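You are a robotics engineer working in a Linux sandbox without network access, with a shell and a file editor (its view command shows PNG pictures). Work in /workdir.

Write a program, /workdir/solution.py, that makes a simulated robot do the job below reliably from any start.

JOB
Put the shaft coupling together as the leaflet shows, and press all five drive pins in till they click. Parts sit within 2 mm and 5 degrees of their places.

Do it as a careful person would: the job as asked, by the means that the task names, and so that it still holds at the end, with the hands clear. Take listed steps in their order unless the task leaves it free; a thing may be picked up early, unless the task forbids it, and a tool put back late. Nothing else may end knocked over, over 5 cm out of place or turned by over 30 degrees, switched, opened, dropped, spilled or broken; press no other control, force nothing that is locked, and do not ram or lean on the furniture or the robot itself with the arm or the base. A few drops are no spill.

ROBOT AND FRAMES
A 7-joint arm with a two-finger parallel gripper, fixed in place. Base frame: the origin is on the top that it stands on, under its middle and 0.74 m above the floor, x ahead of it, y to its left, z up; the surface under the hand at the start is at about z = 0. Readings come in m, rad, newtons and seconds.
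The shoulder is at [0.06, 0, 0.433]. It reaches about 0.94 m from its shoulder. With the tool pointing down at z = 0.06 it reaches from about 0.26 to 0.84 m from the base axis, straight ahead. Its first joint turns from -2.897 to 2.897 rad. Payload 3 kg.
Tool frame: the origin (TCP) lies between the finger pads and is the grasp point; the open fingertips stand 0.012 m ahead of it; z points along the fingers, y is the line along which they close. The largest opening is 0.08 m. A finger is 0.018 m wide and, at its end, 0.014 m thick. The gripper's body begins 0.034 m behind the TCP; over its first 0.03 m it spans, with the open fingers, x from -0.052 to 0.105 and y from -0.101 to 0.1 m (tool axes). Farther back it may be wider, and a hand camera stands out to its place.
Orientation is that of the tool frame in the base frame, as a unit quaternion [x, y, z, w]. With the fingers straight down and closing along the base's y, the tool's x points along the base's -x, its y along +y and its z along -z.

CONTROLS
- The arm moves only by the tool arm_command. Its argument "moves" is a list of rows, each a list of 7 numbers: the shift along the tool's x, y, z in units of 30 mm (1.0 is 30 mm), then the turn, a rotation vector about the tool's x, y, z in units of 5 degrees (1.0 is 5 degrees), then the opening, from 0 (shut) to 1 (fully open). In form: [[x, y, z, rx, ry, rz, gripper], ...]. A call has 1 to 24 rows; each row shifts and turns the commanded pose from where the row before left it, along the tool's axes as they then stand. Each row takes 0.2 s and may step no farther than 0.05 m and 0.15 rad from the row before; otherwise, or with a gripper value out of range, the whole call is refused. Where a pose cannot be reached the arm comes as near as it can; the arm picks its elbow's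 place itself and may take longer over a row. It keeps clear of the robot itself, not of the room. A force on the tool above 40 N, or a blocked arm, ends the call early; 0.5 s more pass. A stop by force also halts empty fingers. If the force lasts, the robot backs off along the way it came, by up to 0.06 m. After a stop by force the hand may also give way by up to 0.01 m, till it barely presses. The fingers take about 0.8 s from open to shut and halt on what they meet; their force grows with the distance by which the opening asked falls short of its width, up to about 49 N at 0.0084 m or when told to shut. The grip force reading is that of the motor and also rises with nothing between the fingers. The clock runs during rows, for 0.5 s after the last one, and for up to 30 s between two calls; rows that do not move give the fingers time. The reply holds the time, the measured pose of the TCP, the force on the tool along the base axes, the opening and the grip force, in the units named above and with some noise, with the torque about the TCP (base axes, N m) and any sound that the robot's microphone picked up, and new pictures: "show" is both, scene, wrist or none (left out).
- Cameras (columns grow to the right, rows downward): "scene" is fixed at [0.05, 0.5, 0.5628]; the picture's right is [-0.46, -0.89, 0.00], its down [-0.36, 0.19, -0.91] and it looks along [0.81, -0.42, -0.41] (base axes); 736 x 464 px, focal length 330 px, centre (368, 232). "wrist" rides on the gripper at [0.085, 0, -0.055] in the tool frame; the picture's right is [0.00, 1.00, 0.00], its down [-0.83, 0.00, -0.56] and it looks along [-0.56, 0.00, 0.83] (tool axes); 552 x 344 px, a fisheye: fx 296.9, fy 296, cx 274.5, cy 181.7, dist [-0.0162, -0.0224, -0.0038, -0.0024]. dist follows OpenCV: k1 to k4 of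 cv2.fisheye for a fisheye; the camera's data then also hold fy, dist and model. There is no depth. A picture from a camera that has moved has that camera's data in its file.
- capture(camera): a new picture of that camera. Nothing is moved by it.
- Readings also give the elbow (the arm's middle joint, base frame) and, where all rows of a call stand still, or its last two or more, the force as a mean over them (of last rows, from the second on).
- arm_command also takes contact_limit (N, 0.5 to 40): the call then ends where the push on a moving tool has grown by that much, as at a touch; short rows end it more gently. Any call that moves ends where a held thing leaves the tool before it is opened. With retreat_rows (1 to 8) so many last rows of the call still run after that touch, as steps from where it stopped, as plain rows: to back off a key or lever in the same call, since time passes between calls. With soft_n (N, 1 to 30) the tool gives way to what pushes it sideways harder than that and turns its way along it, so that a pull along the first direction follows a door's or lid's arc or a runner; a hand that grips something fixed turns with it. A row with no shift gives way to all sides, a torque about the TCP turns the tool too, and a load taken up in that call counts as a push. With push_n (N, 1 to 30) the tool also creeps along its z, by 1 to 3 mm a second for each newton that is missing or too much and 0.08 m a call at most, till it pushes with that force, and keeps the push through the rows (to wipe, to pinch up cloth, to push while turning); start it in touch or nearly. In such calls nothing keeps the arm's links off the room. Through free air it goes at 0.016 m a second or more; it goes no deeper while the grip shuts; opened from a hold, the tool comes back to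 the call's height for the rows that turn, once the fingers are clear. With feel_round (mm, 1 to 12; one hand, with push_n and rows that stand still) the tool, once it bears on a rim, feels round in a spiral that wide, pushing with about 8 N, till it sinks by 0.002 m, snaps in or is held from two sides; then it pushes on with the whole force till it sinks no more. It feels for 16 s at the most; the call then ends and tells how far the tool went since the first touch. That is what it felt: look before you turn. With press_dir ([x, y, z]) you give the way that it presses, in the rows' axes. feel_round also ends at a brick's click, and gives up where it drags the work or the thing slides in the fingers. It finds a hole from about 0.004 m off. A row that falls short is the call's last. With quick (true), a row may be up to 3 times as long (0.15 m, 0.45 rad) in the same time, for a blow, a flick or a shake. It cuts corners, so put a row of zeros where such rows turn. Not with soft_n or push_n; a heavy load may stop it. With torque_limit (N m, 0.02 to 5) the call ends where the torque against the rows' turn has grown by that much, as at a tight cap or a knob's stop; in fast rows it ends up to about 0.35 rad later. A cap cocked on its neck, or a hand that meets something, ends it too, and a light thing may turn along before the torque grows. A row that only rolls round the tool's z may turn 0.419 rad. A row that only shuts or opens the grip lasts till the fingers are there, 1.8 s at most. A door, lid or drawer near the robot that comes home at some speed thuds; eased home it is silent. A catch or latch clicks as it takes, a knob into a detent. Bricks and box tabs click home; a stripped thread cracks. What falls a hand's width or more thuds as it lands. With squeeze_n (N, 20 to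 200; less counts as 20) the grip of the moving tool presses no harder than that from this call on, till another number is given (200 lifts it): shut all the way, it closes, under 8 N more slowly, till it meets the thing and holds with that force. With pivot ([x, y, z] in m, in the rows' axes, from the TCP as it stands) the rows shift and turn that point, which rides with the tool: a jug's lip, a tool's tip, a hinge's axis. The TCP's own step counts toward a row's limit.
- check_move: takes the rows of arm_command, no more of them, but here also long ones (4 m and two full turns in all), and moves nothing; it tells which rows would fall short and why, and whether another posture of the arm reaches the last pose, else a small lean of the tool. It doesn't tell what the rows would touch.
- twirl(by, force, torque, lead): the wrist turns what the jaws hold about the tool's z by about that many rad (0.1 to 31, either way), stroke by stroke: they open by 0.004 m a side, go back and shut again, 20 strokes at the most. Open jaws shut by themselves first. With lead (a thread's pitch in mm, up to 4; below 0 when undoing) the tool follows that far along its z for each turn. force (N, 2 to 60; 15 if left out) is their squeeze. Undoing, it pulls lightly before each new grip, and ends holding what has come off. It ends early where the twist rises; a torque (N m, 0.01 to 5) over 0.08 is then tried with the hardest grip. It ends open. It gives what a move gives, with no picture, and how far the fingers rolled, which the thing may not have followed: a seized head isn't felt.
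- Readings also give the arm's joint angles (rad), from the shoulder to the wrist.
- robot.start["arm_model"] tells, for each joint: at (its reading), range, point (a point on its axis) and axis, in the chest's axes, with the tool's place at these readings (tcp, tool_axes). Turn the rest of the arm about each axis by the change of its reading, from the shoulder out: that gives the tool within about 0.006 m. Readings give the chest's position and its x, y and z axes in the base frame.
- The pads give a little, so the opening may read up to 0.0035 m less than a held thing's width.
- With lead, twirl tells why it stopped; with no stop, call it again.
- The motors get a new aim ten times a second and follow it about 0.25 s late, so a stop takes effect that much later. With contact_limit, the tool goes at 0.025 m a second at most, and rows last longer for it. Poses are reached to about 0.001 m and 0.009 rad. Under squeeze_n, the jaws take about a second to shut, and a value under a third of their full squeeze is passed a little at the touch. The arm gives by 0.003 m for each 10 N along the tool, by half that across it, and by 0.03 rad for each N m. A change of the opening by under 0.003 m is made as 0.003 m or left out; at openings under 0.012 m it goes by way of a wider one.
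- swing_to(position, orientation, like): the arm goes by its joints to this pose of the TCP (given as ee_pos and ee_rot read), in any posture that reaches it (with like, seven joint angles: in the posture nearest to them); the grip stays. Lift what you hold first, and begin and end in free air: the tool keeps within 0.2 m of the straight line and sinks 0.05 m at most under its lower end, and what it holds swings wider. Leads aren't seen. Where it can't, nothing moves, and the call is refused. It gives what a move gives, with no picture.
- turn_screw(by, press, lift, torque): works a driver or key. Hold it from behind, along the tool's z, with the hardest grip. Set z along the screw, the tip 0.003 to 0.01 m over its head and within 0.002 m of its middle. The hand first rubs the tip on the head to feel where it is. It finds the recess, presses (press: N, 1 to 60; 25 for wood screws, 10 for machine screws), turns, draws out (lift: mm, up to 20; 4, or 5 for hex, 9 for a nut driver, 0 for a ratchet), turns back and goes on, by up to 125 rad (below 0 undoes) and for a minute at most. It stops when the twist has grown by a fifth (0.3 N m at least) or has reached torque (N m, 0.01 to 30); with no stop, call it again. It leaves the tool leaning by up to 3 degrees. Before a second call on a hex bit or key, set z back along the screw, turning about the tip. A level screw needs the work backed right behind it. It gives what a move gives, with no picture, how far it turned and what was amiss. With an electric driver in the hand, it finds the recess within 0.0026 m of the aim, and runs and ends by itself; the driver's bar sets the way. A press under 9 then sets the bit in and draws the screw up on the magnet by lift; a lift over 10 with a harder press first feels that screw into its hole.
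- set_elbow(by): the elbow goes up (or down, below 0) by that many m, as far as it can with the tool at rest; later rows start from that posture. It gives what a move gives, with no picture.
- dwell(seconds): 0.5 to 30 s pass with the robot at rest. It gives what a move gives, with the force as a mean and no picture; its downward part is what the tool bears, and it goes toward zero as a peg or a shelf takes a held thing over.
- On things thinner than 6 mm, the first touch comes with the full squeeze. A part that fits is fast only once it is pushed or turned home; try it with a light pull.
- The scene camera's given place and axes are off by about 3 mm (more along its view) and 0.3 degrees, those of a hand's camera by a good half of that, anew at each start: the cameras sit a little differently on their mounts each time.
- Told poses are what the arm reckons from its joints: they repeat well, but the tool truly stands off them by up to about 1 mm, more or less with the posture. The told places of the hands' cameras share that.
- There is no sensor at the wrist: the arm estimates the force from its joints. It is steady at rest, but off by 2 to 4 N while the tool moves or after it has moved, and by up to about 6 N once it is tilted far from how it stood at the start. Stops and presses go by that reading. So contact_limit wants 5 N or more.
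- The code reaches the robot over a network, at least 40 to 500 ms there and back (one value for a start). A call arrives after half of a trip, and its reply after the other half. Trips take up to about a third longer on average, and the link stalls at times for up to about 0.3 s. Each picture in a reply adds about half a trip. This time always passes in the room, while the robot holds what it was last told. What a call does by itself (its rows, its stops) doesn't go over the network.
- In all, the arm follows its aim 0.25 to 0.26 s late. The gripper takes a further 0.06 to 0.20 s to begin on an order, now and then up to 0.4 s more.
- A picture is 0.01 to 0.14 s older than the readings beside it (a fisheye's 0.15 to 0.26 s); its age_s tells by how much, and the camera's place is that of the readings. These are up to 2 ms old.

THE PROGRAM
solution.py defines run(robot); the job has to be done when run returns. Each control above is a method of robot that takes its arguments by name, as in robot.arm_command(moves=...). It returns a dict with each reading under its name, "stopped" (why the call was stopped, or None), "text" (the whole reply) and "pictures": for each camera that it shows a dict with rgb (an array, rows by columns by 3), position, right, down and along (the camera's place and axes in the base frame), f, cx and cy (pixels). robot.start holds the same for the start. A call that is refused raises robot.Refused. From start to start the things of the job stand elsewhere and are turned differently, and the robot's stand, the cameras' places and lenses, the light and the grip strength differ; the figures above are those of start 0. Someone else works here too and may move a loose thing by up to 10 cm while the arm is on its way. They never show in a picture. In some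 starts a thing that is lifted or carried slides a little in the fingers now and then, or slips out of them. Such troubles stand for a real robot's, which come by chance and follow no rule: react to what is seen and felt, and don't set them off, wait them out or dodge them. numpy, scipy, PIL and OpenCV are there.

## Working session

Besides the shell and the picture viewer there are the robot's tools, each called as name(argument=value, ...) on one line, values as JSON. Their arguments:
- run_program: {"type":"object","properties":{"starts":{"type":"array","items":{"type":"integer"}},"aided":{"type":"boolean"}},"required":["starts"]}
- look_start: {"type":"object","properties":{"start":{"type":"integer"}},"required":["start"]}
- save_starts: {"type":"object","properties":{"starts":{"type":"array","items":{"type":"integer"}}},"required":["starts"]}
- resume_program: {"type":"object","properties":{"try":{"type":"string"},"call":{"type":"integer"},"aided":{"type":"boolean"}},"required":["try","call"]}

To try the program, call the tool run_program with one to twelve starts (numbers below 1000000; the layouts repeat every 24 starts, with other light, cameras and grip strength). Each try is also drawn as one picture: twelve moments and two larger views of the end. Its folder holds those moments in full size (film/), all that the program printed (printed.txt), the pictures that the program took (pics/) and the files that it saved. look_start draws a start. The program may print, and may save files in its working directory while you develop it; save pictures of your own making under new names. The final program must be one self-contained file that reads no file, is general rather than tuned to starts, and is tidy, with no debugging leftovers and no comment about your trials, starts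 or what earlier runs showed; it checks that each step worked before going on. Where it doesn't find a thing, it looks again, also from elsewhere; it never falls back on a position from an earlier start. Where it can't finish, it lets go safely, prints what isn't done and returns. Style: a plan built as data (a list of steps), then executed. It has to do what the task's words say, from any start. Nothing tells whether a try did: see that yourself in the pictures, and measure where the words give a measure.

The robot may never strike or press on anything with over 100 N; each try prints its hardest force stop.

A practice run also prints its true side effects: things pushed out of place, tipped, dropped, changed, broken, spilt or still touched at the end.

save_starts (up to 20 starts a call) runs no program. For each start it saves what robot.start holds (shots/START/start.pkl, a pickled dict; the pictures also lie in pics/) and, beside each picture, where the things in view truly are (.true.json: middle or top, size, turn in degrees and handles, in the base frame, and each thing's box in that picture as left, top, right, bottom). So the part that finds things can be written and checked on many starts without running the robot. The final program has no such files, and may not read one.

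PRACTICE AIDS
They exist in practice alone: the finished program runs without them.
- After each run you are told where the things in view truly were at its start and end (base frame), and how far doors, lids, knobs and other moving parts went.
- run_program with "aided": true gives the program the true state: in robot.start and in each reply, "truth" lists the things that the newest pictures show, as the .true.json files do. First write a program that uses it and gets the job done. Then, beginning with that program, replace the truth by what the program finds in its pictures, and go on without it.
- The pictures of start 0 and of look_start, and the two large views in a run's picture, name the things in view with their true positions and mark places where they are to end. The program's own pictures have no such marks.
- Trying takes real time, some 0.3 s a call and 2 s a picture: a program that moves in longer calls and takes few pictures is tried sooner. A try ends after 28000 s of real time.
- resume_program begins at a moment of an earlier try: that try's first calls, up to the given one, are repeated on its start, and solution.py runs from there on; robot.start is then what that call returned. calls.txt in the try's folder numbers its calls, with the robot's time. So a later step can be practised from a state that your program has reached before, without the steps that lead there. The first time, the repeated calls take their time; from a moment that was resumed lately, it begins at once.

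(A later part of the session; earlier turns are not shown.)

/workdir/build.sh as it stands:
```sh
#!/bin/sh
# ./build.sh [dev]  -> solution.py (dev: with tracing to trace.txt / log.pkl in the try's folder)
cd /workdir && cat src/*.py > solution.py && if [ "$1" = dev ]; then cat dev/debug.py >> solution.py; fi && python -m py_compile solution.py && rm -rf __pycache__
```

```bash
cd /workdir; export OMP_NUM_THREADS=1; python dev/summ.py 046; for s in 98 101 96 28 41 33; do echo "== $s"; awk '/STEP 9 /{f=1} /STEP 10 /{f=0} f' runs/046_start$s/trace.txt | sed -E 's/ +/ /g; s/ q \[.*//' | cut -c1-140; done
```

```text
046_start101  b b.. b b b g a p! p>B18 ## p>B18 p! p>B12 p! p>B43 p p>B43 p! p>B43 p! [982] END cpu 56 real 809
     [317] fit_level pin v34 sup 0.51 d [ 2.34 1.07 -0.07] r [-0. -0. -1.71] 
     [386] fit_level pin v38 sup 0.38 d [ 0.81 -1.62 -0. ] r [-0. -0. 6.82] 
     [395] arm_command STOP stopped in row 4: the held thing left the tool [] F [0.3, -1.2, 2.0] at [196.4 499.8 72. ]
     [395] !! SETBACK in pick the arm was stopped: stopped in row 4: the held thing left the tool; the co
     [456] fit_level pin v48 sup 0.42 d [ 1.36 -2.27 -0.03] r [-0. -0. -8.76] 
     [482] fit_level pin v49 sup 0.48 d [ 1.34 -2.55 -0.08] r [ 0. -0. -0.74] 
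     [558] fit_level pin v53 sup 0.34 d [ 3.22 -2.92 0.11] r [ 0. -0. -4.5] 
     [587] fit_level pin v54 sup 0.47 d [ 1.48 2.23 -0.08] r [-0. 0. 0.2] 
     [658] fit_level pin v58 sup 0.40 d [ 2.13 0.94 -0.15] r [ 0. 0. -3.08] 
     [690] fit_level pin v59 sup 0.47 d [ 0.28 0.6 -0.07] r [ 0. 0. -0.53] 
     [703] swing_to STOP the held thing left the tool ['heard: thud'] F [1.7, -1.2, 0.7] at [467.2 2.6 341.5]
     [703] swing posture [ 0.45 0.21 0.03 2.2 -0.26 1.23 -1.85] -> [ 0.17 -0.18 0.06 2.54 -0.68 1.08 -1.16]
     [786] fit_level pin v75 sup 0.41 d [-1.7 1.65 -0.07] r [0. 0. 0.9] 
     [813] fit_level pin v76 sup 0.49 d [ 0.71 1.14 -0.1 ] r [0. 0. 7.09] 
046_start28  b.. b b b b g a p! p! p>B12 p! p>B18 p! p>B12 p! [680] END cpu 28 real 607
     [276] fit_level pin v34 sup 0.45 d [-0.77 -0.53 -0.09] r [-0. -0. -0.09] 
     [343] fit_level pin v38 sup 0.45 d [ 1.55 -0.18 -0.09] r [-0. 0. -0.58] 
     [404] fit_level pin v42 sup 0.38 d [ 0.42 -1.26 0. ] r [0. 0. 7.1] 
     [429] fit_level pin v43 sup 0.42 d [ 0.06 1.06 -0.13] r [ 0. -0. -5.7] 
     [498] fit_level pin v47 sup 0.50 d [-1.56 -0.26 -0.1 ] r [ 0. -0. -0.88] 
     [527] fit_level pin v48 sup 0.41 d [-1.04 -2.06 -0.1 ] r [ 0. 0. -2.87] 
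     [592] fit_level pin v52 sup 0.41 d [ 8.08 1.37 -0.2 ] r [-0. -0. -7.62] 
     [620] fit_level pin v53 sup 0.43 d [-0.54 0.34 -0.07] r [0. 0. 0.34] 
     [671] arm_command STOP stopped in row 3: the force on the tool passed its limit at 40 N (the readings are from after the stop) ['heard: snap'] F [0.0,
046_start33  b b b b b g a p>B43 p! p>B43 p! p>B18 p! p>B12 p.! p>B43 p! [775] END cpu 37 real 684
     [296] fit_level pin v34 sup 0.47 d [ 1.88 -3.3 -0.18] r [ 0. -0. 1.97] 
     [325] fit_level pin v35 sup 0.39 d [-1.26 0.72 -0.1 ] r [ 0. 0. -4.39] 
     [395] fit_level pin v39 sup 0.45 d [ 0.4 0.39 -0. ] r [-0. 0. -4.32] 
     [423] fit_level pin v40 sup 0.39 d [ 2.82 0.17 -0.09] r [ 0. -0. 1.03] 
     [492] fit_level pin v44 sup 0.35 d [-0.79 1.94 0.06] r [ 0. -0. 2.8] 
     [514] fit_level pin v45 sup 0.41 d [ 1.7 2.15 -0.07] r [ 0. 0. -0.34] 
     [584] fit_level pin v49 sup 0.34 d [-4.1 0.66 -0.06] r [ 0. 0. -6.47] 
     [611] fit_level pin v50 sup 0.48 d [-0.89 1.75 -0.11] r [-0. 0. 5.08] 
     [680] fit_level pin v54 sup 0.43 d [0.21 0. 0.1 ] r [0. 0. 6.44] 
     [709] fit_level pin v55 sup 0.44 d [ 1.8 2.69 -0.09] r [ 0. -0. -1.31] 
046_start41  b b b b b? b g a p>B18 p? p! p! p>B18 p! p>B43 p! p>B12 p! [840] END cpu 34 real 733
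     [323] fit_level pin v35 sup 0.39 d [-0.54 -1.82 0.01] r [-0. -0. -5.98] 
     [352] fit_level pin v36 sup 0.42 d [ 2.48 0.93 -0.08] r [0. 0. 5.44] 
     [432] fit_level pin v41 sup 0.44 d [ 1.77 1.53 -0.1 ] r [-0. -0. -7.16] 
     [511] fit_level pin v45 sup 0.33 d [-4.97 1.51 -0.03] r [-0. -0. 5.84] 
     [543] fit_level pin v46 sup 0.49 d [ 0.52 -1.71 -0.08] r [ 0. -0. -0.51] 
     [625] fit_level pin v50 sup 0.44 d [-0.46 0.74 0.01] r [0. 0. 8.33] 
     [657] fit_level pin v51 sup 0.47 d [-0.68 -0.26 -0.09] r [ 0. -0. 0.04] 
     [730] fit_level pin v55 sup 0.31 d [-4.75 -3.97 -0.17] r [-0. 0. 6.89] 
     [760] fit_level pin v56 sup 0.46 d [-1.97 -1.11 -0.1 ] r [ 0. 0. -1.25] 
046_start96  b b b. b b.... b b b. g... a p..! p>B43 p! p>B43 p..! p>B43 p! p>B43 p ## p! [1358] END cpu 79 real 1218
     [87] fit_level steel v12 sup 0.05 d [-0.06 -5.08 0.03] r [ 0. -0. -1.63] 
     [367] swing_to STOP the held thing left the tool [] F [0.7, 1.4, 1.6] at [552.7 142.5 92.6]
     [483] swing_to STOP the held thing left the tool [] F [1.6, 0.6, 0.8] at [539.7 153.5 83.4]
     [483] swing posture [ 0.31 0.75 -0.01 1.93 -0.03 0.55 -1. ] -> [ 0.34 0.63 -0.02 2.18 -0.06 0.53 -0.29]
     [712] fit_level pin v71 sup 0.38 d [-0.21 -2.32 -0.08] r [ 0. -0. 2.72] 
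     [814] fit_level pin v75 sup 0.43 d [ 0.41 0.7 -0.05] r [-0. 0. 3.24] 
     [845] fit_level pin v76 sup 0.40 d [ 0.51 1.26 -0.09] r [0. 0. 5.04] 
     [939] fit_level pin v80 sup 0.34 d [-3.6 0.66 -0.16] r [-0. 0. 1.33] 
     [973] fit_level pin v81 sup 0.41 d [-0.43 0.56 -0.09] r [-0. -0. 7.04] 
     [1072] fit_level pin v85 sup 0.39 d [ 1.08 -0.25 -0.04] r [ 0. -0. -0.63] 
     [1101] fit_level pin v86 sup 0.40 d [ 0.22 0.68 -0.09] r [ 0. -0. -6.18] 
     [1181] fit_level pin v90 sup 0.50 d [ 2.38 -2.18 -0.06] r [ 0. -0. 3.14] 
     [1214] fit_level pin v91 sup 0.45 d [ 0.01 0.39 -0.08] r [-0. 0. -0.67] 
     [1225] arm_command STOP stopped in row 4: the held thing left the tool [] F [2.6, -0.1, 0.0] at [565.1 183. 62.7]
046_start98  b b b b. b. b g a a p! p ## p>B18 p! p! p>B18 p! p>B18 p! [936] END cpu 60 real 841
     [75] swing_to STOP the held thing left the tool [] F [-0.1, -0.8, -1.8] at [571.3 101.7 116.8]
     [366] fit_level steel v45 sup 0.00 d [0. 0. 0.] r [0. 0. 0.] 
     [379] measure_grip alloy v46 sup 0.24 d [-0.4 -0.19 -0.02] r [ 0.02 -0.39 0.78]  ||  0.86 d [-0.16 -0.19 4.9 ] r [-0.01 -1.84 -2.18] 
     [407] fit_level pin v49 sup 0.39 d [-0.48 -1.78 -0.1 ] r [-0. 0. -0.23] 
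     [487] fit_level pin v53 sup 0.50 d [-0.89 -1.32 -0.1 ] r [-0. -0. 6.7] 
     [495] arm_command STOP stopped in row 4: the held thing left the tool [] F [1.6, -1.5, -2.1] at [348.1 21.3 62.3]
     [495] !! SETBACK in pick the arm was stopped: stopped in row 4: the held thing left the tool; the co
     [537] swing posture [-1.69 -0.06 0. 2.37 0. 1.25 0. ] -> [-1.53 -0.06 -0.16 2.37 -0.01 1.25 0.01]
     [582] fit_level pin v69 sup 0.33 d [-0.69 -4.24 -0.06] r [ 0. -0. 3.99] 
     [609] fit_level pin v70 sup 0.42 d [-1.17 -2.72 -0.06] r [ 0. 0. -2.27] 
     [678] fit_level pin v74 sup 0.45 d [-1.11 -2.45 -0.12] r [-0. -0. 7.43] 
     [748] swing posture [-0.27 0.5 -0. 2.75 -0. -0.11 -2.68] -> [-0.28 0.5 -0.03 2.75 -0.16 -0.11 -2.55]
     [748] fit_level pin v78 sup 0.30 d [ 3.5 -3.72 -0.1 ] r [ 0. -0. 0.99] 
     [777] fit_level pin v79 sup 0.45 d [ 1.09 1.12 -0.11] r [0. 0. 6.56] 
== 98
[310] STEP 9 put the alloy half on, keyway over keyway
[316] fit_level alloy v39 sup 0.92 d [ 0.64 1.3 -0.29] r [-0. 0. 0.18] 
[316] PLAN w46 alloy at [219.59 -61.59 18.81] -> steel0 cost 1.8 (0.4,0.1) tilts 45,45
[321] fit_level alloy v40 sup 0.90 d [ 2.49 -0.71 -0.45] r [-0. -0. 0.24] 
[321] fit_level alloy v40 sup 0.90 d [ 0.34 -0.28 -0.24] r [-0. -0. 0.24] 
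[330] pick True 0.0456
[334] measure_grip alloy v41 sup 0.74 d [-1.21 -0.51 1.32] r [ 0.01 -0.82 -0.1 ] 
[334] measure_grip alloy v41 sup 0.74 d [-1.3 -0.52 1.42] r [ 0.01 -0.82 -0.11] 
[340] measure_grip alloy v42 sup 0.74 d [0.11 0.02 0.21] r [-0. 0.11 0.17] 
[340] measure_grip alloy v42 sup 0.74 d [0.09 0.02 0.23] r [-0. 0.15 0.17] 
[340] fit_level steel v42 sup 0.96 d [ 0.4 -0.53 -0.44] r [-0. -0. -0.74] 
[350] insert True way 18.0 off [-0.52 0.13 -0.3 ] F [-0.1, -1.1, -4.8]
[355] fit_seated alloy v43 sup 0.93 d [-0.26 -0.06 -0.72] r [-0.51 -0.47 3.6 ] 
[362] fit_level alloy v44 sup 0.96 d [-0.07 0.59 0.82] r [0. 0. 0.17] 
[362] PLAN w46 alloy at [587.33 92.06 68.79] -> steel0 cost 0.0 (0.0,0.0) tilts -0,-0
[366] fit_seated alloy v45 sup 0.93 d [0.05 0.05 0.34] r [0.36 0.13 0.18] 
[366] fit_level steel v45 sup 0.00 d [0. 0. 0.] r [0. 0. 0.] 
[376] pick True 0.0452
[379] measure_grip alloy v46 sup 0.24 d [-0.4 -0.19 -0.02] r [ 0.02 -0.39 0.78] 
[379] measure_grip alloy v46 sup 0.86 d [-0.16 -0.19 4.9 ] r [-0.01 -1.84 -2.18] 
[385] measure_grip alloy v47 sup 0.86 d [ 0.09 -0.06 0.3 ] r [ 0. 0.21 -0.03] 
[385] measure_grip alloy v47 sup 0.87 d [ 0.08 -0.06 0.31] r [ 0. 0.32 -0.05] 
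[385] fit_level steel v47 sup 0.97 d [-0.43 0.53 0.26] r [0. 0. 0.37] 
[394] insert True way 18.0 off [-0.72 -0.1 0.8 ] F [-0.5, -1.8, -3.9]
[399] fit_seated alloy v48 sup 0.95 d [-0.26 -0.32 0.15] r [-0.1 -0.2 -0.1] 
== 101
[257] STEP 9 put the alloy half on, keyway over keyway
[262] fit_level alloy v29 sup 0.91 d [-0.18 0.54 -0.49] r [0. 0. 0.03] 
[262] PLAN w46 alloy at [237.74 227.78 18.61] -> steel0 cost 1.1 (0.7,0.0) tilts 0,-0
[264] vias 1 0.1s
[273] fit_level alloy v30 sup 0.85 d [ 1.34 -0.06 0.06] r [-0. 0. 0.] 
[273] fit_level alloy v30 sup 0.85 d [-0.52 -0.64 0.43] r [-0. 0. -0.01] 
[282] pick True 0.0455
[282] vias 1 0.2s
[289] measure_grip alloy v31 sup 0.93 d [-0.33 -0.42 -0.19] r [-0. -0.35 -0.21] 
[289] measure_grip alloy v31 sup 0.91 d [-0.31 -0.43 -0.21] r [-0. -0.58 -0.23] 
[295] measure_grip alloy v32 sup 0.90 d [-0.41 0.06 -0.02] r [ 0. -0.44 0.16] 
[295] measure_grip alloy v32 sup 0.90 d [-0.42 0.06 -0.02] r [-0. -0.58 0.15] 
[295] fit_level steel v32 sup 0.93 d [0.15 0.01 0.17] r [-0. -0. 0.53] 
[303] insert True way 17.9 off [0.21 0.09 0.91] F [1.1, -3.0, -2.2]
[309] fit_seated alloy v33 sup 0.95 d [ 0.01 0.06 -0.25] r [-0.04 -0.26 0.04] 
== 96
[652] STEP 9 put the alloy half on, keyway over keyway
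[661] fit_level alloy v66 sup 0.91 d [ 0.32 -0.32 -0.06] r [ 0. -0. -0.19] 
[661] PLAN w46 alloy at [313.03 -0.36 19.04] -> steel0 cost 1.5 (0.3,0.2) tilts 30,30
[666] fit_level alloy v67 sup 0.93 d [ 0.04 -1.33 0.01] r [-0. 0. 0.06] 
[666] fit_level alloy v67 sup 0.94 d [ 0.3 -0.05 0.05] r [0. 0. 0.06] 
[677] pick True 0.0456
[682] measure_grip alloy v68 sup 0.90 d [-0.19 0.48 0.18] r [ 0. -0.37 0.32] 
[682] measure_grip alloy v68 sup 0.91 d [-0.17 0.49 0.12] r [ 0. -0.55 0.42] 
[687] measure_grip alloy v69 sup 0.82 d [ 0.53 0.08 -0.05] r [-0. 0.03 0.7 ] 
[687] measure_grip alloy v69 sup 0.81 d [ 0.57 0.09 -0.08] r [-0. 0.01 0.69] 
[687] fit_level steel v69 sup 1.00 d [ 0.08 -0.01 0.02] r [0. 0. 0.] 
[697] insert True way 17.6 off [ 0.2 -0.62 0.18] F [-0.2, 0.1, -2.1]
[704] fit_seated alloy v70 sup 0.93 d [-0.03 0.05 -0.16] r [0.05 0.22 0.38] 
== 28
[224] STEP 9 put the alloy half on, keyway over keyway
[229] fit_level alloy v29 sup 0.88 d [ 1.41 -0.48 -0.56] r [ 0. 0. -0.73] 
[229] PLAN w46 alloy at [212.65 35.02 18.54] -> steel0 cost 2.1 (0.6,0.3) tilts 45,45
[233] fit_level alloy v30 sup 0.90 d [ 0.25 -0.84 -0.33] r [ 0. -0. -0.1] 
[233] fit_level alloy v30 sup 0.90 d [ 0.46 -0.05 0.08] r [ 0. -0. -0.11] 
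[241] pick True 0.0456
[245] measure_grip alloy v31 sup 0.79 d [-0.7 -0.67 -0.68] r [-0. -0.36 0.62] 
[245] measure_grip alloy v31 sup 0.79 d [-0.7 -0.67 -0.69] r [-0. -0.41 0.62] 
[249] measure_grip alloy v32 sup 0.80 d [-0.32 0.22 -0.04] r [ 0. 0.12 -0.43] 
[249] measure_grip alloy v32 sup 0.79 d [-0.43 0.22 0.05] r [ 0. 0.28 -0.41] 
[249] fit_level steel v32 sup 0.98 d [ 0.25 -0.57 0.05] r [-0. -0. 0.97] 
[258] insert True way 18.0 off [ 0.49 -0.38 0. ] F [2.3, -0.7, -1.9]
[264] fit_seated alloy v33 sup 0.96 d [-0.12 0.5 -0.67] r [-0.39 0.1 0.04] 
== 41
[267] STEP 9 put the alloy half on, keyway over keyway
[272] fit_level alloy v30 sup 0.91 d [-1.04 0.92 -0.36] r [ 0. 0. -0.36] 
[272] PLAN w46 alloy at [246.26 130.58 18.74] -> steel0 cost 1.5 (0.1,0.3) tilts 45,45
[278] fit_level alloy v31 sup 0.92 d [-0.86 3.01 -0.34] r [-0. -0. -0.09] 
[278] fit_level alloy v31 sup 0.92 d [ 0.13 0.41 -0.06] r [ 0. -0. -0.09] 
[288] pick True 0.0455
[292] measure_grip alloy v32 sup 0.80 d [-0.88 -0.46 0.13] r [-0. -0.29 0.13] 
[292] measure_grip alloy v32 sup 0.79 d [-0.97 -0.47 0.22] r [-0. -0.24 0.11] 
[298] measure_grip alloy v33 sup 0.83 d [-0.21 0.03 0.13] r [0. 0.1 0. ] 
[298] measure_grip alloy v33 sup 0.83 d [-0.26 0.04 0.18] r [0. 0.16 0. ] 
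[298] fit_level steel v33 sup 0.97 d [ 0.46 -0.43 -0.14] r [-0. -0. 0.63] 
[308] insert True way 18.0 off [ 0.05 0.28 -0.49] F [-0.2, 1.2, -1.8]
[314] fit_seated alloy v34 sup 0.93 d [ 0.09 0.54 -0.65] r [-0.64 -0.11 0.06] 
== 33
[237] STEP 9 put the alloy half on, keyway over keyway
[242] fit_level alloy v29 sup 0.84 d [-1.68 -1.62 -0.07] r [-0. -0. 4.08] 
[242] PLAN w46 alloy at [866.81 126.93 19.03] -> steel0 cost 1.6 (0.3,0.0) tilts 30,30
[253] fit_level alloy v30 sup 0.94 d [-0.5 -1.99 -0.61] r [-0. -0. -0.07] 
[253] fit_level alloy v30 sup 0.94 d [-0.72 0.05 -0.55] r [-0. -0. -0.07] 
[261] pick True 0.0458
[261] vias 1 0.1s
[270] measure_grip alloy v31 sup 0.91 d [1.02 0.18 1.94] r [-0.01 1.2 1.15] 
[270] measure_grip alloy v31 sup 0.93 d [0.58 0.1 2.4 ] r [-0.02 2.61 0.96] 
[274] measure_grip alloy v32 sup 0.93 d [ 0.07 -0.17 0.28] r [-0. 0.36 0.01] 
[274] measure_grip alloy v32 sup 0.95 d [-0.02 -0.17 0.39] r [-0. 0.67 0.04] 
[274] fit_level steel v32 sup 0.98 d [ 0.71 0.22 -0.02] r [-0. 0. -0.76] 
[283] insert True way 18.0 off [-0.26 -0.21 -0.01] F [1.9, 1.2, -4.0]
[288] fit_seated alloy v33 sup 0.95 d [-0.22 0.35 -0.75] r [-0.1 0.14 -0.5 ] 
```

```bash
cd /workdir; ./build.sh; cp solution.py dev/solution_047.py; rm -rf dev/src_047; cp -r src dev/src_047; wc solution.py; awk 'length>120{print FNR": "length}' solution.py; grep -n -i -E "open\(|pickle|truth|debug|trial|start [0-9]|_say|print\(" solution.py; md5sum solution.py
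```

```text
  2108  12597 109964 solution.py
420:    trial = Thing(thing.kind, thing.pose, thing.slot)
422:        trial.pose = vote(trial, views[0], others, axes, np.array(search))
428:            edges = Edges(view, trial, others, int(2 * spread + 1))
430:            rows.append(np.hstack([edges.jacobian(trial.middle, axes), -edges.jacobian(view.eye, view.tool[:3, :3])]))
437:        turned = Rotation.from_matrix(trial.pose[:3, :3] @ thing.pose[:3, :3].T).as_rotvec()
438:        drift = np.concatenate([(trial.middle - thing.middle) @ axes, turned @ axes,
446:        trial.pose = nudge(trial.pose, np.append(axes @ step[:3], axes @ step[3:6]), trial.middle)
451:    return trial.pose, support
1651:        def refined(trial):
1652:            spin = twist * (trial.lying or trial.kind in ("steel", "alloy", "block"))
1653:            sink, lean = (0.003, 8 * DEG) if thing.floor or trial.leaning else (0.0005, 0.0)
1654:            return fit(trial, views, self.bench.but(thing), [reach / 2, reach / 2, sink, lean, lean, spin / 2],
2095:            print(f"{step.words}: {setback}")
2106:            print("Not done: " + "; ".join(step.words for step in PLAN[index:]))
2108:    print("The coupling is assembled and all five pins have clicked.")
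cfa5d6dff9c6501674eb3587cf9dd622  solution.py
```

run_program(starts=[120,121,122,123,124,125,126,127,128,129,130,131])

```text
start 120: the program ran to its end; ended at 817 s after 497 calls; force stops 0; side effects: none; picture: runs/047_start120/film.png
truly, at the start (base frame, m): steel coupling half middle [0.753, 0.28, 0.023], turned 139.0 degrees; centring plug middle [0.27, -0.181, 0.02], turned 89.0 degrees; alloy coupling half middle [0.312, 0.0, 0.019], turned -111.0 degrees; buffer bush middle [0.377, 0.093, 0.01], turned -165.0 degrees; buffer bush middle [0.705, 0.443, 0.01], turned 36.0 degrees; buffer bush middle [0.503, 0.343, 0.01], turned -159.0 degrees; buffer bush middle [0.749, 0.121, 0.01], turned 23.0 degrees; buffer bush middle [0.668, 0.185, 0.01], turned 114.0 degrees; drive pin middle [0.757, 0.055, 0.008], turned -41.0 degrees; drive pin middle [0.435, 0.027, 0.008], turned 176.0 degrees; drive pin middle [0.538, -0.159, 0.008], turned -60.0 degrees; drive pin middle [0.506, -0.062, 0.008], turned -65.0 degrees; drive pin middle [0.482, -0.222, 0.008], turned 24.0 degrees; pin block middle [0.502, -0.127, 0.013], turned -134.0 degrees; shaft coupling leaflet middle [0.803, -0.084, 0.133], turned -136.0 degrees
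truly, at the end (base frame, m): steel coupling half middle [0.752, 0.281, 0.023], turned 138.0 degrees; centring plug middle [0.752, 0.281, 0.048], turned 16.0 degrees; alloy coupling half middle [0.752, 0.281, 0.069], turned 138.0 degrees; drive pin middle [0.768, 0.317, 0.052], turned -85.0 degrees; drive pin middle [0.792, 0.277, 0.052], turned -10.0 degrees; drive pin middle [0.76, 0.241, 0.052], turned -70.0 degrees; drive pin middle [0.722, 0.307, 0.052], turned 170.0 degrees; drive pin middle [0.717, 0.26, 0.052], turned -123.0 degrees; shaft coupling leaflet middle [0.803, -0.084, 0.133], turned -136.0 degrees; paint marker middle [1.122, 0.219, 0.007], turned -160.0 degrees
The coupling is assembled and all five pins have clicked.

start 121: the program ran to its end; ended at 2943 s after 1874 calls; force stops 2, the hardest at 40 N; side effects: none; picture: runs/047_start121/film.png
truly, at the start (base frame, m): steel coupling half middle [0.627, 0.287, 0.023], turned -78.0 degrees; centring plug middle [0.364, -0.087, 0.02], turned 69.0 degrees; alloy coupling half middle [0.193, -0.052, 0.019], turned 45.0 degrees; buffer bush middle [0.688, 0.176, 0.01], turned -50.0 degrees; buffer bush middle [0.561, -0.034, 0.01], turned -79.0 degrees; buffer bush middle [0.498, 0.059, 0.01], turned -42.0 degrees; buffer bush middle [0.294, 0.033, 0.01], turned -100.0 degrees; buffer bush middle [0.437, 0.002, 0.01], turned -66.0 degrees; drive pin middle [0.67, 0.034, 0.008], turned -7.0 degrees; drive pin middle [0.492, -0.221, 0.008], turned 26.0 degrees; drive pin middle [0.405, -0.276, 0.008], turned -32.0 degrees; drive pin middle [0.268, -0.004, 0.008], turned -158.0 degrees; drive pin middle [0.548, -0.091, 0.008], turned 62.0 degrees; shaft coupling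 leaflet middle [0.692, -0.197, 0.133], turned -135.0 degrees; pin block middle [0.382, -0.226, 0.013], turned -135.0 degrees
truly, at the end (base frame, m): steel coupling half middle [0.664, 0.3, 0.023], turned -71.0 degrees; centring plug middle [0.664, 0.3, 0.048], turned 125.0 degrees; alloy coupling half middle [0.665, 0.3, 0.069], turned -46.0 degrees; drive pin middle [0.701, 0.318, 0.068], turned 26.0 degrees; drive pin middle [0.492, -0.221, 0.008], turned 26.0 degrees; drive pin middle [0.405, -0.276, 0.008], turned -32.0 degrees; drive pin middle [0.268, -0.004, 0.008], turned -158.0 degrees; drive pin middle [0.548, -0.091, 0.008], turned 62.0 degrees
put bush 4 into a pocket: the bush isn't between the fingers
set pin 1 into its hole: the pin doesn't go in
press pin 1 till it clicks: the pin doesn't click home
press pin 1 till it clicks: the pin doesn't click home
press pin 1 till it clicks: the pin doesn't click home
press pin 1 till it clicks: the pin doesn't click home
press pin 1 till it clicks: the pin doesn't click home
press pin 1 till it clicks: the pin doesn't click home
press pin 1 till it clicks: the pin doesn't click home
press pin 1 till it clicks: the pin doesn't click home
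press pin 1 till it clicks: the pin doesn't click home
Not done: press pin 1 till it clicks; set pin 2 into its hole; press pin 2 till it clicks; set pin 3 into its hole; press pin 3 till it clicks; set pin 4 into its hole; press pin 4 till it clicks; set pin 5 into its hole; press pin 5 till it clicks; move clear

start 122: the program ran to its end; ended at 723 s after 451 calls; force stops 0; side effects: none; picture: runs/047_start122/film.png
truly, at the start (base frame, m): steel coupling half middle [0.587, 0.093, 0.023], turned 136.0 degrees; centring plug middle [0.404, -0.007, 0.02], turned -150.0 degrees; alloy coupling half middle [0.219, -0.06, 0.019], turned 131.0 degrees; buffer bush middle [0.701, 0.275, 0.01], turned -171.0 degrees; buffer bush middle [0.491, -0.027, 0.01], turned -52.0 degrees; buffer bush middle [0.442, 0.384, 0.01], turned 54.0 degrees; buffer bush middle [0.437, 0.248, 0.01], turned 75.0 degrees; buffer bush middle [0.493, 0.061, 0.01], turned -180.0 degrees; drive pin middle [0.706, 0.125, 0.008], turned 134.0 degrees; drive pin middle [0.422, 0.093, 0.008], turned 69.0 degrees; drive pin middle [0.385, -0.081, 0.008], turned 139.0 degrees; drive pin middle [0.381, 0.059, 0.008], turned 48.0 degrees; drive pin middle [0.455, -0.278, 0.008], turned 22.0 degrees; pin block middle [0.417, -0.191, 0.013], turned -135.0 degrees; rust guard aerosol can middle [0.368, -0.58, 0.095], turned -155.0 degrees; shaft coupling leaflet middle [0.728, -0.134, 0.133], turned -135.0 degrees
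truly, at the end (base frame, m): steel coupling half middle [0.587, 0.093, 0.023], turned 136.0 degrees; centring plug middle [0.587, 0.093, 0.048], turned -122.0 degrees; alloy coupling half middle [0.587, 0.093, 0.069], turned 136.0 degrees; drive pin middle [0.626, 0.088, 0.052], turned -16.0 degrees; drive pin middle [0.551, 0.074, 0.052], turned -134.0 degrees; drive pin middle [0.594, 0.054, 0.052], turned -76.0 degrees; drive pin middle [0.558, 0.121, 0.052], turned 135.0 degrees; drive pin middle [0.604, 0.129, 0.052], turned 25.0 degrees; shaft coupling leaflet middle [0.728, -0.134, 0.133], turned -135.0 degrees; pin block middle [0.417, -0.191, 0.013], turned -135.0 degrees
The coupling is assembled and all five pins have clicked.

start 123: the program ran to its end; ended at 774 s after 493 calls; force stops 0; side effects: none; picture: runs/047_start123/film.png
truly, at the start (base frame, m): steel coupling half middle [0.349, 0.47, 0.023], turned -84.0 degrees; centring plug middle [0.233, 0.547, 0.02], turned 5.0 degrees; alloy coupling half middle [0.25, 0.154, 0.019], turned 10.0 degrees; buffer bush middle [0.424, 0.608, 0.01], turned 114.0 degrees; buffer bush middle [0.488, 0.667, 0.01], turned -107.0 degrees; buffer bush middle [0.4, 0.748, 0.01], turned -10.0 degrees; buffer bush middle [0.232, 0.619, 0.01], turned 138.0 degrees; buffer bush middle [0.228, 0.7, 0.01], turned 62.0 degrees; drive pin middle [0.461, 0.556, 0.008], turned 35.0 degrees; drive pin middle [0.497, 0.112, 0.008], turned -68.0 degrees; drive pin middle [0.313, 0.289, 0.008], turned 169.0 degrees; drive pin middle [0.478, 0.054, 0.008], turned 74.0 degrees; drive pin middle [0.304, 0.244, 0.008], turned -69.0 degrees; pin block middle [0.421, 0.178, 0.013], turned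 -84.0 degrees
truly, at the end (base frame, m): steel coupling half middle [0.349, 0.47, 0.023], turned -84.0 degrees; centring plug middle [0.349, 0.47, 0.048], turned 12.0 degrees; alloy coupling half middle [0.349, 0.47, 0.069], turned -84.0 degrees; drive pin middle [0.353, 0.43, 0.052], turned -55.0 degrees; drive pin middle [0.388, 0.462, 0.052], turned -36.0 degrees; drive pin middle [0.322, 0.5, 0.052], turned 117.0 degrees; drive pin middle [0.369, 0.505, 0.052], turned 58.0 degrees; drive pin middle [0.312, 0.454, 0.052], turned -156.0 degrees; shaft coupling leaflet middle [0.636, 0.42, 0.133], turned -90.0 degrees; pin block middle [0.421, 0.178, 0.013], turned -84.0 degrees
The coupling is assembled and all five pins have clicked.

start 124: the program ran to its end; ended at 844 s after 473 calls; force stops 2, the hardest at 40 N; side effects: none; picture: runs/047_start124/film.png
truly, at the start (base frame, m): steel coupling half middle [0.413, 0.374, 0.023], turned -176.0 degrees; centring plug middle [0.308, 0.285, 0.02], turned -137.0 degrees; alloy coupling half middle [0.213, 0.036, 0.019], turned -103.0 degrees; buffer bush middle [0.157, 0.51, 0.01], turned 176.0 degrees; buffer bush middle [0.458, 0.624, 0.01], turned -133.0 degrees; buffer bush middle [0.235, 0.33, 0.01], turned -87.0 degrees; buffer bush middle [0.323, 0.525, 0.01], turned -27.0 degrees; buffer bush middle [0.335, 0.654, 0.01], turned -167.0 degrees; drive pin middle [0.263, 0.158, 0.008], turned -39.0 degrees; drive pin middle [0.303, 0.437, 0.008], turned 24.0 degrees; drive pin middle [0.195, 0.257, 0.008], turned -114.0 degrees; drive pin middle [0.527, 0.038, 0.008], turned -14.0 degrees; drive pin middle [0.367, 0.04, 0.008], turned -103.0 degrees; pin block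 middle [0.43, 0.11, 0.013], turned -90.0 degrees; shaft coupling leaflet middle [0.611, 0.335, 0.133], turned -94.0 degrees
truly, at the end (base frame, m): steel coupling half middle [0.413, 0.374, 0.023], turned -176.0 degrees; centring plug middle [0.413, 0.374, 0.048], turned -133.0 degrees; alloy coupling half middle [0.413, 0.374, 0.069], turned -176.0 degrees; drive pin middle [0.443, 0.4, 0.052], turned 43.0 degrees; drive pin middle [0.373, 0.371, 0.052], turned -155.0 degrees; drive pin middle [0.447, 0.353, 0.052], turned -45.0 degrees; drive pin middle [0.398, 0.411, 0.052], turned 126.0 degrees; drive pin middle [0.404, 0.335, 0.052], turned -74.0 degrees; shaft coupling leaflet middle [0.611, 0.335, 0.133], turned -94.0 degrees; pin block middle [0.43, 0.11, 0.013], turned -90.0 degrees
The coupling is assembled and all five pins have clicked.

start 125: the program ran to its end; ended at 741 s after 474 calls; force stops 0; side effects: none; picture: runs/047_start125/film.png
truly, at the start (base frame, m): steel coupling half middle [0.313, 0.407, 0.023], turned 146.0 degrees; centring plug middle [0.18, 0.4, 0.02], turned 142.0 degrees; alloy coupling half middle [0.237, 0.228, 0.019], turned 9.0 degrees; buffer bush middle [0.265, 0.737, 0.01], turned 38.0 degrees; buffer bush middle [0.392, 0.542, 0.01], turned 124.0 degrees; buffer bush middle [0.152, 0.63, 0.01], turned 162.0 degrees; buffer bush middle [0.391, 0.59, 0.01], turned -3.0 degrees; buffer bush middle [0.247, 0.674, 0.01], turned -34.0 degrees; drive pin middle [0.267, 0.532, 0.008], turned -134.0 degrees; drive pin middle [0.198, 0.498, 0.008], turned 121.0 degrees; drive pin middle [0.451, 0.362, 0.008], turned 131.0 degrees; drive pin middle [0.335, 0.192, 0.008], turned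 36.0 degrees; drive pin middle [0.433, 0.06, 0.008], turned -118.0 degrees
truly, at the end (base frame, m): steel coupling half middle [0.313, 0.407, 0.023], turned 147.0 degrees; centring plug middle [0.313, 0.407, 0.048], turned 128.0 degrees; alloy coupling half middle [0.313, 0.407, 0.069], turned 147.0 degrees; drive pin middle [0.282, 0.382, 0.052], turned 42.0 degrees; drive pin middle [0.28, 0.429, 0.052], turned 115.0 degrees; drive pin middle [0.327, 0.37, 0.052], turned -65.0 degrees; drive pin middle [0.353, 0.409, 0.052], turned 6.0 degrees; drive pin middle [0.324, 0.446, 0.052], turned 41.0 degrees; shaft coupling leaflet middle [0.579, 0.4, 0.133], turned -90.0 degrees; pin block middle [0.38, 0.16, 0.013], turned -90.0 degrees
The coupling is assembled and all five pins have clicked.

start 126: the program ran to its end; ended at 768 s after 494 calls; force stops 0; side effects: none; picture: runs/047_start126/film.png
truly, at the start (base frame, m): steel coupling half middle [0.683, 0.176, 0.023], turned -77.0 degrees; centring plug middle [0.494, 0.061, 0.02], turned 67.0 degrees; alloy coupling half middle [0.325, -0.093, 0.019], turned -133.0 degrees; buffer bush middle [0.457, 0.012, 0.01], turned -171.0 degrees; buffer bush middle [0.765, 0.291, 0.01], turned 101.0 degrees; buffer bush middle [0.854, 0.152, 0.01], turned 74.0 degrees; buffer bush middle [0.571, 0.111, 0.01], turned -48.0 degrees; buffer bush middle [0.547, 0.276, 0.01], turned -147.0 degrees; drive pin middle [0.457, 0.082, 0.008], turned 30.0 degrees; drive pin middle [0.412, 0.052, 0.008], turned 7.0 degrees; drive pin middle [0.541, 0.014, 0.008], turned -107.0 degrees; drive pin middle [0.251, -0.209, 0.008], turned -146.0 degrees; drive pin middle [0.342, -0.295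, 0.008], turned 116.0 degrees; pin block middle [0.453, -0.155, 0.013], turned -135.0 degrees; shaft coupling leaflet middle [0.714, -0.152, 0.133], turned -131.0 degrees
truly, at the end (base frame, m): steel coupling half middle [0.683, 0.177, 0.023], turned -78.0 degrees; centring plug middle [0.683, 0.177, 0.048], turned 91.0 degrees; alloy coupling half middle [0.683, 0.177, 0.069], turned -77.0 degrees; drive pin middle [0.653, 0.203, 0.052], turned 164.0 degrees; drive pin middle [0.699, 0.213, 0.052], turned -118.0 degrees; drive pin middle [0.723, 0.173, 0.052], turned -17.0 degrees; drive pin middle [0.648, 0.156, 0.052], turned -127.0 degrees; drive pin middle [0.691, 0.138, 0.052], turned -75.0 degrees; shaft coupling leaflet middle [0.714, -0.152, 0.133], turned -131.0 degrees
put bush 1 into a pocket: the bush isn't between the fingers
The coupling is assembled and all five pins have clicked.

start 127: the program ran to its end; ended at 818 s after 494 calls; force stops 2, the hardest at 40 N; side effects: none; picture: runs/047_start127/film.png
truly, at the start (base frame, m): steel coupling half middle [0.468, 0.255, 0.023], turned 141.0 degrees; centring plug middle [0.536, 0.047, 0.02], turned 30.0 degrees; alloy coupling half middle [0.269, -0.098, 0.019], turned -83.0 degrees; buffer bush middle [0.624, 0.162, 0.01], turned 177.0 degrees; buffer bush middle [0.737, 0.385, 0.01], turned 54.0 degrees; buffer bush middle [0.702, 0.235, 0.01], turned 22.0 degrees; buffer bush middle [0.79, 0.237, 0.01], turned 81.0 degrees; buffer bush middle [0.7, 0.141, 0.01], turned -85.0 degrees; drive pin middle [0.477, -0.054, 0.008], turned 33.0 degrees; drive pin middle [0.333, -0.21, 0.008], turned -144.0 degrees; drive pin middle [0.532, -0.164, 0.008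], turned 67.0 degrees; drive pin middle [0.386, 0.067, 0.008], turned -144.0 degrees; drive pin middle [0.476, -0.237, 0.008], turned -56.0 degrees; pin block middle [0.488, -0.12, 0.013], turned -135.0 degrees; rust guard aerosol can middle [0.439, -0.509, 0.095], turned -155.0 degrees; shaft coupling leaflet middle [0.811, -0.085, 0.133], turned -135.0 degrees
truly, at the end (base frame, m): steel coupling half middle [0.468, 0.255, 0.023], turned 140.0 degrees; centring plug middle [0.468, 0.255, 0.048], turned 61.0 degrees; alloy coupling half middle [0.468, 0.255, 0.069], turned 140.0 degrees; drive pin middle [0.508, 0.252, 0.052], turned -53.0 degrees; drive pin middle [0.437, 0.28, 0.052], turned 165.0 degrees; drive pin middle [0.483, 0.292, 0.052], turned 47.0 degrees; drive pin middle [0.434, 0.234, 0.052], turned -119.0 degrees; drive pin middle [0.478, 0.216, 0.052], turned -48.0 degrees; pin block middle [0.488, -0.12, 0.013], turned -135.0 degrees
The coupling is assembled and all five pins have clicked.

start 128: the program ran to its end; ended at 775 s after 480 calls; force stops 0; side effects: none; picture: runs/047_start128/film.png
truly, at the start (base frame, m): steel coupling half middle [0.201, 0.47, 0.023], turned -35.0 degrees; centring plug middle [0.343, 0.221, 0.02], turned 69.0 degrees; alloy coupling half middle [0.219, 0.12, 0.019], turned 148.0 degrees; buffer bush middle [0.458, 0.66, 0.01], turned -29.0 degrees; buffer bush middle [0.436, 0.565, 0.01], turned 42.0 degrees; buffer bush middle [0.307, 0.641, 0.01], turned -96.0 degrees; buffer bush middle [0.342, 0.398, 0.01], turned -71.0 degrees; buffer bush middle [0.488, 0.566, 0.01], turned -110.0 degrees; drive pin middle [0.21, 0.356, 0.008], turned -75.0 degrees; drive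 pin middle [0.379, 0.581, 0.008], turned 159.0 degrees; drive pin middle [0.427, 0.462, 0.008], turned 28.0 degrees; drive pin middle [0.499, 0.262, 0.008], turned 72.0 degrees; drive pin middle [0.384, 0.024, 0.008], turned -43.0 degrees
truly, at the end (base frame, m): steel coupling half middle [0.201, 0.47, 0.023], turned -35.0 degrees; centring plug middle [0.201, 0.47, 0.048], turned 106.0 degrees; alloy coupling half middle [0.201, 0.47, 0.069], turned -35.0 degrees; drive pin middle [0.188, 0.508, 0.052], turned 97.0 degrees; drive pin middle [0.161, 0.469, 0.052], turned 13.0 degrees; drive pin middle [0.234, 0.447, 0.052], turned -25.0 degrees; drive pin middle [0.233, 0.494, 0.052], turned 10.0 degrees; drive pin middle [0.189, 0.432, 0.052], turned -61.0 degrees; pin block middle [0.43, 0.21, 0.013], turned -90.0 degrees
The coupling is assembled and all five pins have clicked.

start 129: the program ran to its end; ended at 879 s after 505 calls; force stops 1, the hardest at 40 N; side effects: none; picture: runs/047_start129/film.png
truly, at the start (base frame, m): steel coupling half middle [0.474, 0.268, 0.023], turned 86.0 degrees; centring plug middle [0.605, 0.179, 0.02], turned -47.0 degrees; alloy coupling half middle [0.868, 0.127, 0.019], turned -114.0 degrees; buffer bush middle [0.411, 0.377, 0.01], turned -46.0 degrees; buffer bush middle [0.209, 0.212, 0.01], turned 22.0 degrees; buffer bush middle [0.305, -0.018, 0.01], turned 77.0 degrees; buffer bush middle [0.213, 0.335, 0.01], turned -97.0 degrees; buffer bush middle [0.277, 0.133, 0.01], turned -153.0 degrees; drive pin middle [0.488, 0.131, 0.008], turned -140.0 degrees; drive pin middle [0.723, 0.188, 0.008], turned -38.0 degrees; drive pin middle [0.627, 0.384, 0.008], turned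 84.0 degrees; drive pin middle [0.621, 0.305, 0.008], turned -70.0 degrees; drive pin middle [0.747, 0.267, 0.008], turned 47.0 degrees
truly, at the end (base frame, m): steel coupling half middle [0.474, 0.268, 0.023], turned 86.0 degrees; centring plug middle [0.474, 0.268, 0.048], turned -20.0 degrees; alloy coupling half middle [0.474, 0.268, 0.069], turned 86.0 degrees; drive pin middle [0.448, 0.237, 0.052], turned -102.0 degrees; drive pin middle [0.477, 0.308, 0.052], turned 67.0 degrees; drive pin middle [0.513, 0.277, 0.052], turned 17.0 degrees; drive pin middle [0.495, 0.234, 0.052], turned -32.0 degrees; drive pin middle [0.437, 0.283, 0.052], turned 157.0 degrees; shaft coupling leaflet middle [0.469, 0.517, 0.133], turned -1.0 degrees; pin block middle [0.762, 0.345, 0.013], turned 4.0 degrees
put bush 1 into a pocket: the bush isn't between the fingers
The coupling is assembled and all five pins have clicked.

start 130: the program ran to its end; ended at 814 s after 497 calls; force stops 0; side effects: none; picture: runs/047_start130/film.png
truly, at the start (base frame, m): steel coupling half middle [0.254, 0.378, 0.023], turned -98.0 degrees; centring plug middle [0.095, 0.382, 0.02], turned -109.0 degrees; alloy coupling half middle [0.243, 0.077, 0.019], turned -9.0 degrees; buffer bush middle [0.393, 0.715, 0.01], turned -163.0 degrees; buffer bush middle [0.318, 0.612, 0.01], turned -132.0 degrees; buffer bush middle [0.283, 0.727, 0.01], turned 85.0 degrees; buffer bush middle [0.163, 0.655, 0.01], turned -84.0 degrees; buffer bush middle [0.054, 0.597, 0.01], turned 144.0 degrees; drive pin middle [0.395, 0.556, 0.008], turned -74.0 degrees; drive pin middle [0.456, 0.326, 0.008], turned -29.0 degrees; drive pin middle [0.473, 0.184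, 0.008], turned -102.0 degrees; drive pin middle [0.414, 0.377, 0.008], turned 167.0 degrees; drive pin middle [0.437, 0.077, 0.008], turned -10.0 degrees; shaft coupling leaflet middle [0.579, 0.45, 0.133], turned -90.0 degrees; pin block middle [0.38, 0.21, 0.013], turned -90.0 degrees; rust guard aerosol can middle [0.62, -0.1, 0.095], turned -110.0 degrees
truly, at the end (base frame, m): steel coupling half middle [0.254, 0.378, 0.023], turned -98.0 degrees; centring plug middle [0.254, 0.378, 0.048], turned -136.0 degrees; alloy coupling half middle [0.254, 0.379, 0.069], turned -98.0 degrees; drive pin middle [0.215, 0.372, 0.052], turned 171.0 degrees; drive pin middle [0.235, 0.414, 0.052], turned 82.0 degrees; drive pin middle [0.248, 0.339, 0.052], turned -67.0 degrees; drive pin middle [0.29, 0.361, 0.052], turned -49.0 degrees; drive pin middle [0.282, 0.407, 0.052], turned 88.0 degrees; pin block middle [0.38, 0.21, 0.013], turned -90.0 degrees; shaft coupling leaflet middle [0.579, 0.45, 0.133], turned -90.0 degrees
The coupling is assembled and all five pins have clicked.

start 131: the program ran to its end; ended at 814 s after 468 calls; force stops 0; side effects: none; picture: runs/047_start131/film.png
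truly, at the start (base frame, m): steel coupling half middle [0.179, 0.431, 0.023], turned 89.0 degrees; centring plug middle [0.316, 0.288, 0.02], turned -56.0 degrees; alloy coupling half middle [0.232, 0.115, 0.019], turned 38.0 degrees; buffer bush middle [0.31, 0.459, 0.01], turned -143.0 degrees; buffer bush middle [0.365, 0.374, 0.01], turned -75.0 degrees; buffer bush middle [0.295, 0.61, 0.01], turned -106.0 degrees; buffer bush middle [0.4, 0.27, 0.01], turned 174.0 degrees; buffer bush middle [0.185, 0.653, 0.01], turned -139.0 degrees; drive pin middle [0.419, 0.452, 0.008], turned 150.0 degrees; drive pin middle [0.349, -0.083, 0.008], turned -19.0 degrees; drive pin middle [0.137, 0.272, 0.008], turned -177.0 degrees; drive pin middle [0.446, 0.356, 0.008], turned 34.0 degrees; drive pin middle [0.47, -0.056, 0.008], turned 54.0 degrees; shaft coupling leaflet middle [0.579, 0.3, 0.133], turned -90.0 degrees; pin block middle [0.38, 0.051, 0.013], turned -81.0 degrees
truly, at the end (base frame, m): steel coupling half middle [0.179, 0.431, 0.023], turned 89.0 degrees; centring plug middle [0.179, 0.431, 0.048], turned -48.0 degrees; alloy coupling half middle [0.179, 0.431, 0.069], turned 89.0 degrees; drive pin middle [0.142, 0.444, 0.052], turned 128.0 degrees; drive pin middle [0.218, 0.442, 0.052], turned 9.0 degrees; drive pin middle [0.18, 0.471, 0.052], turned 90.0 degrees; drive pin middle [0.155, 0.399, 0.052], turned 72.0 degrees; drive pin middle [0.202, 0.398, 0.052], turned -45.0 degrees; shaft coupling leaflet middle [0.579, 0.3, 0.133], turned -90.0 degrees
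The coupling is assembled and all five pins have clicked.
```

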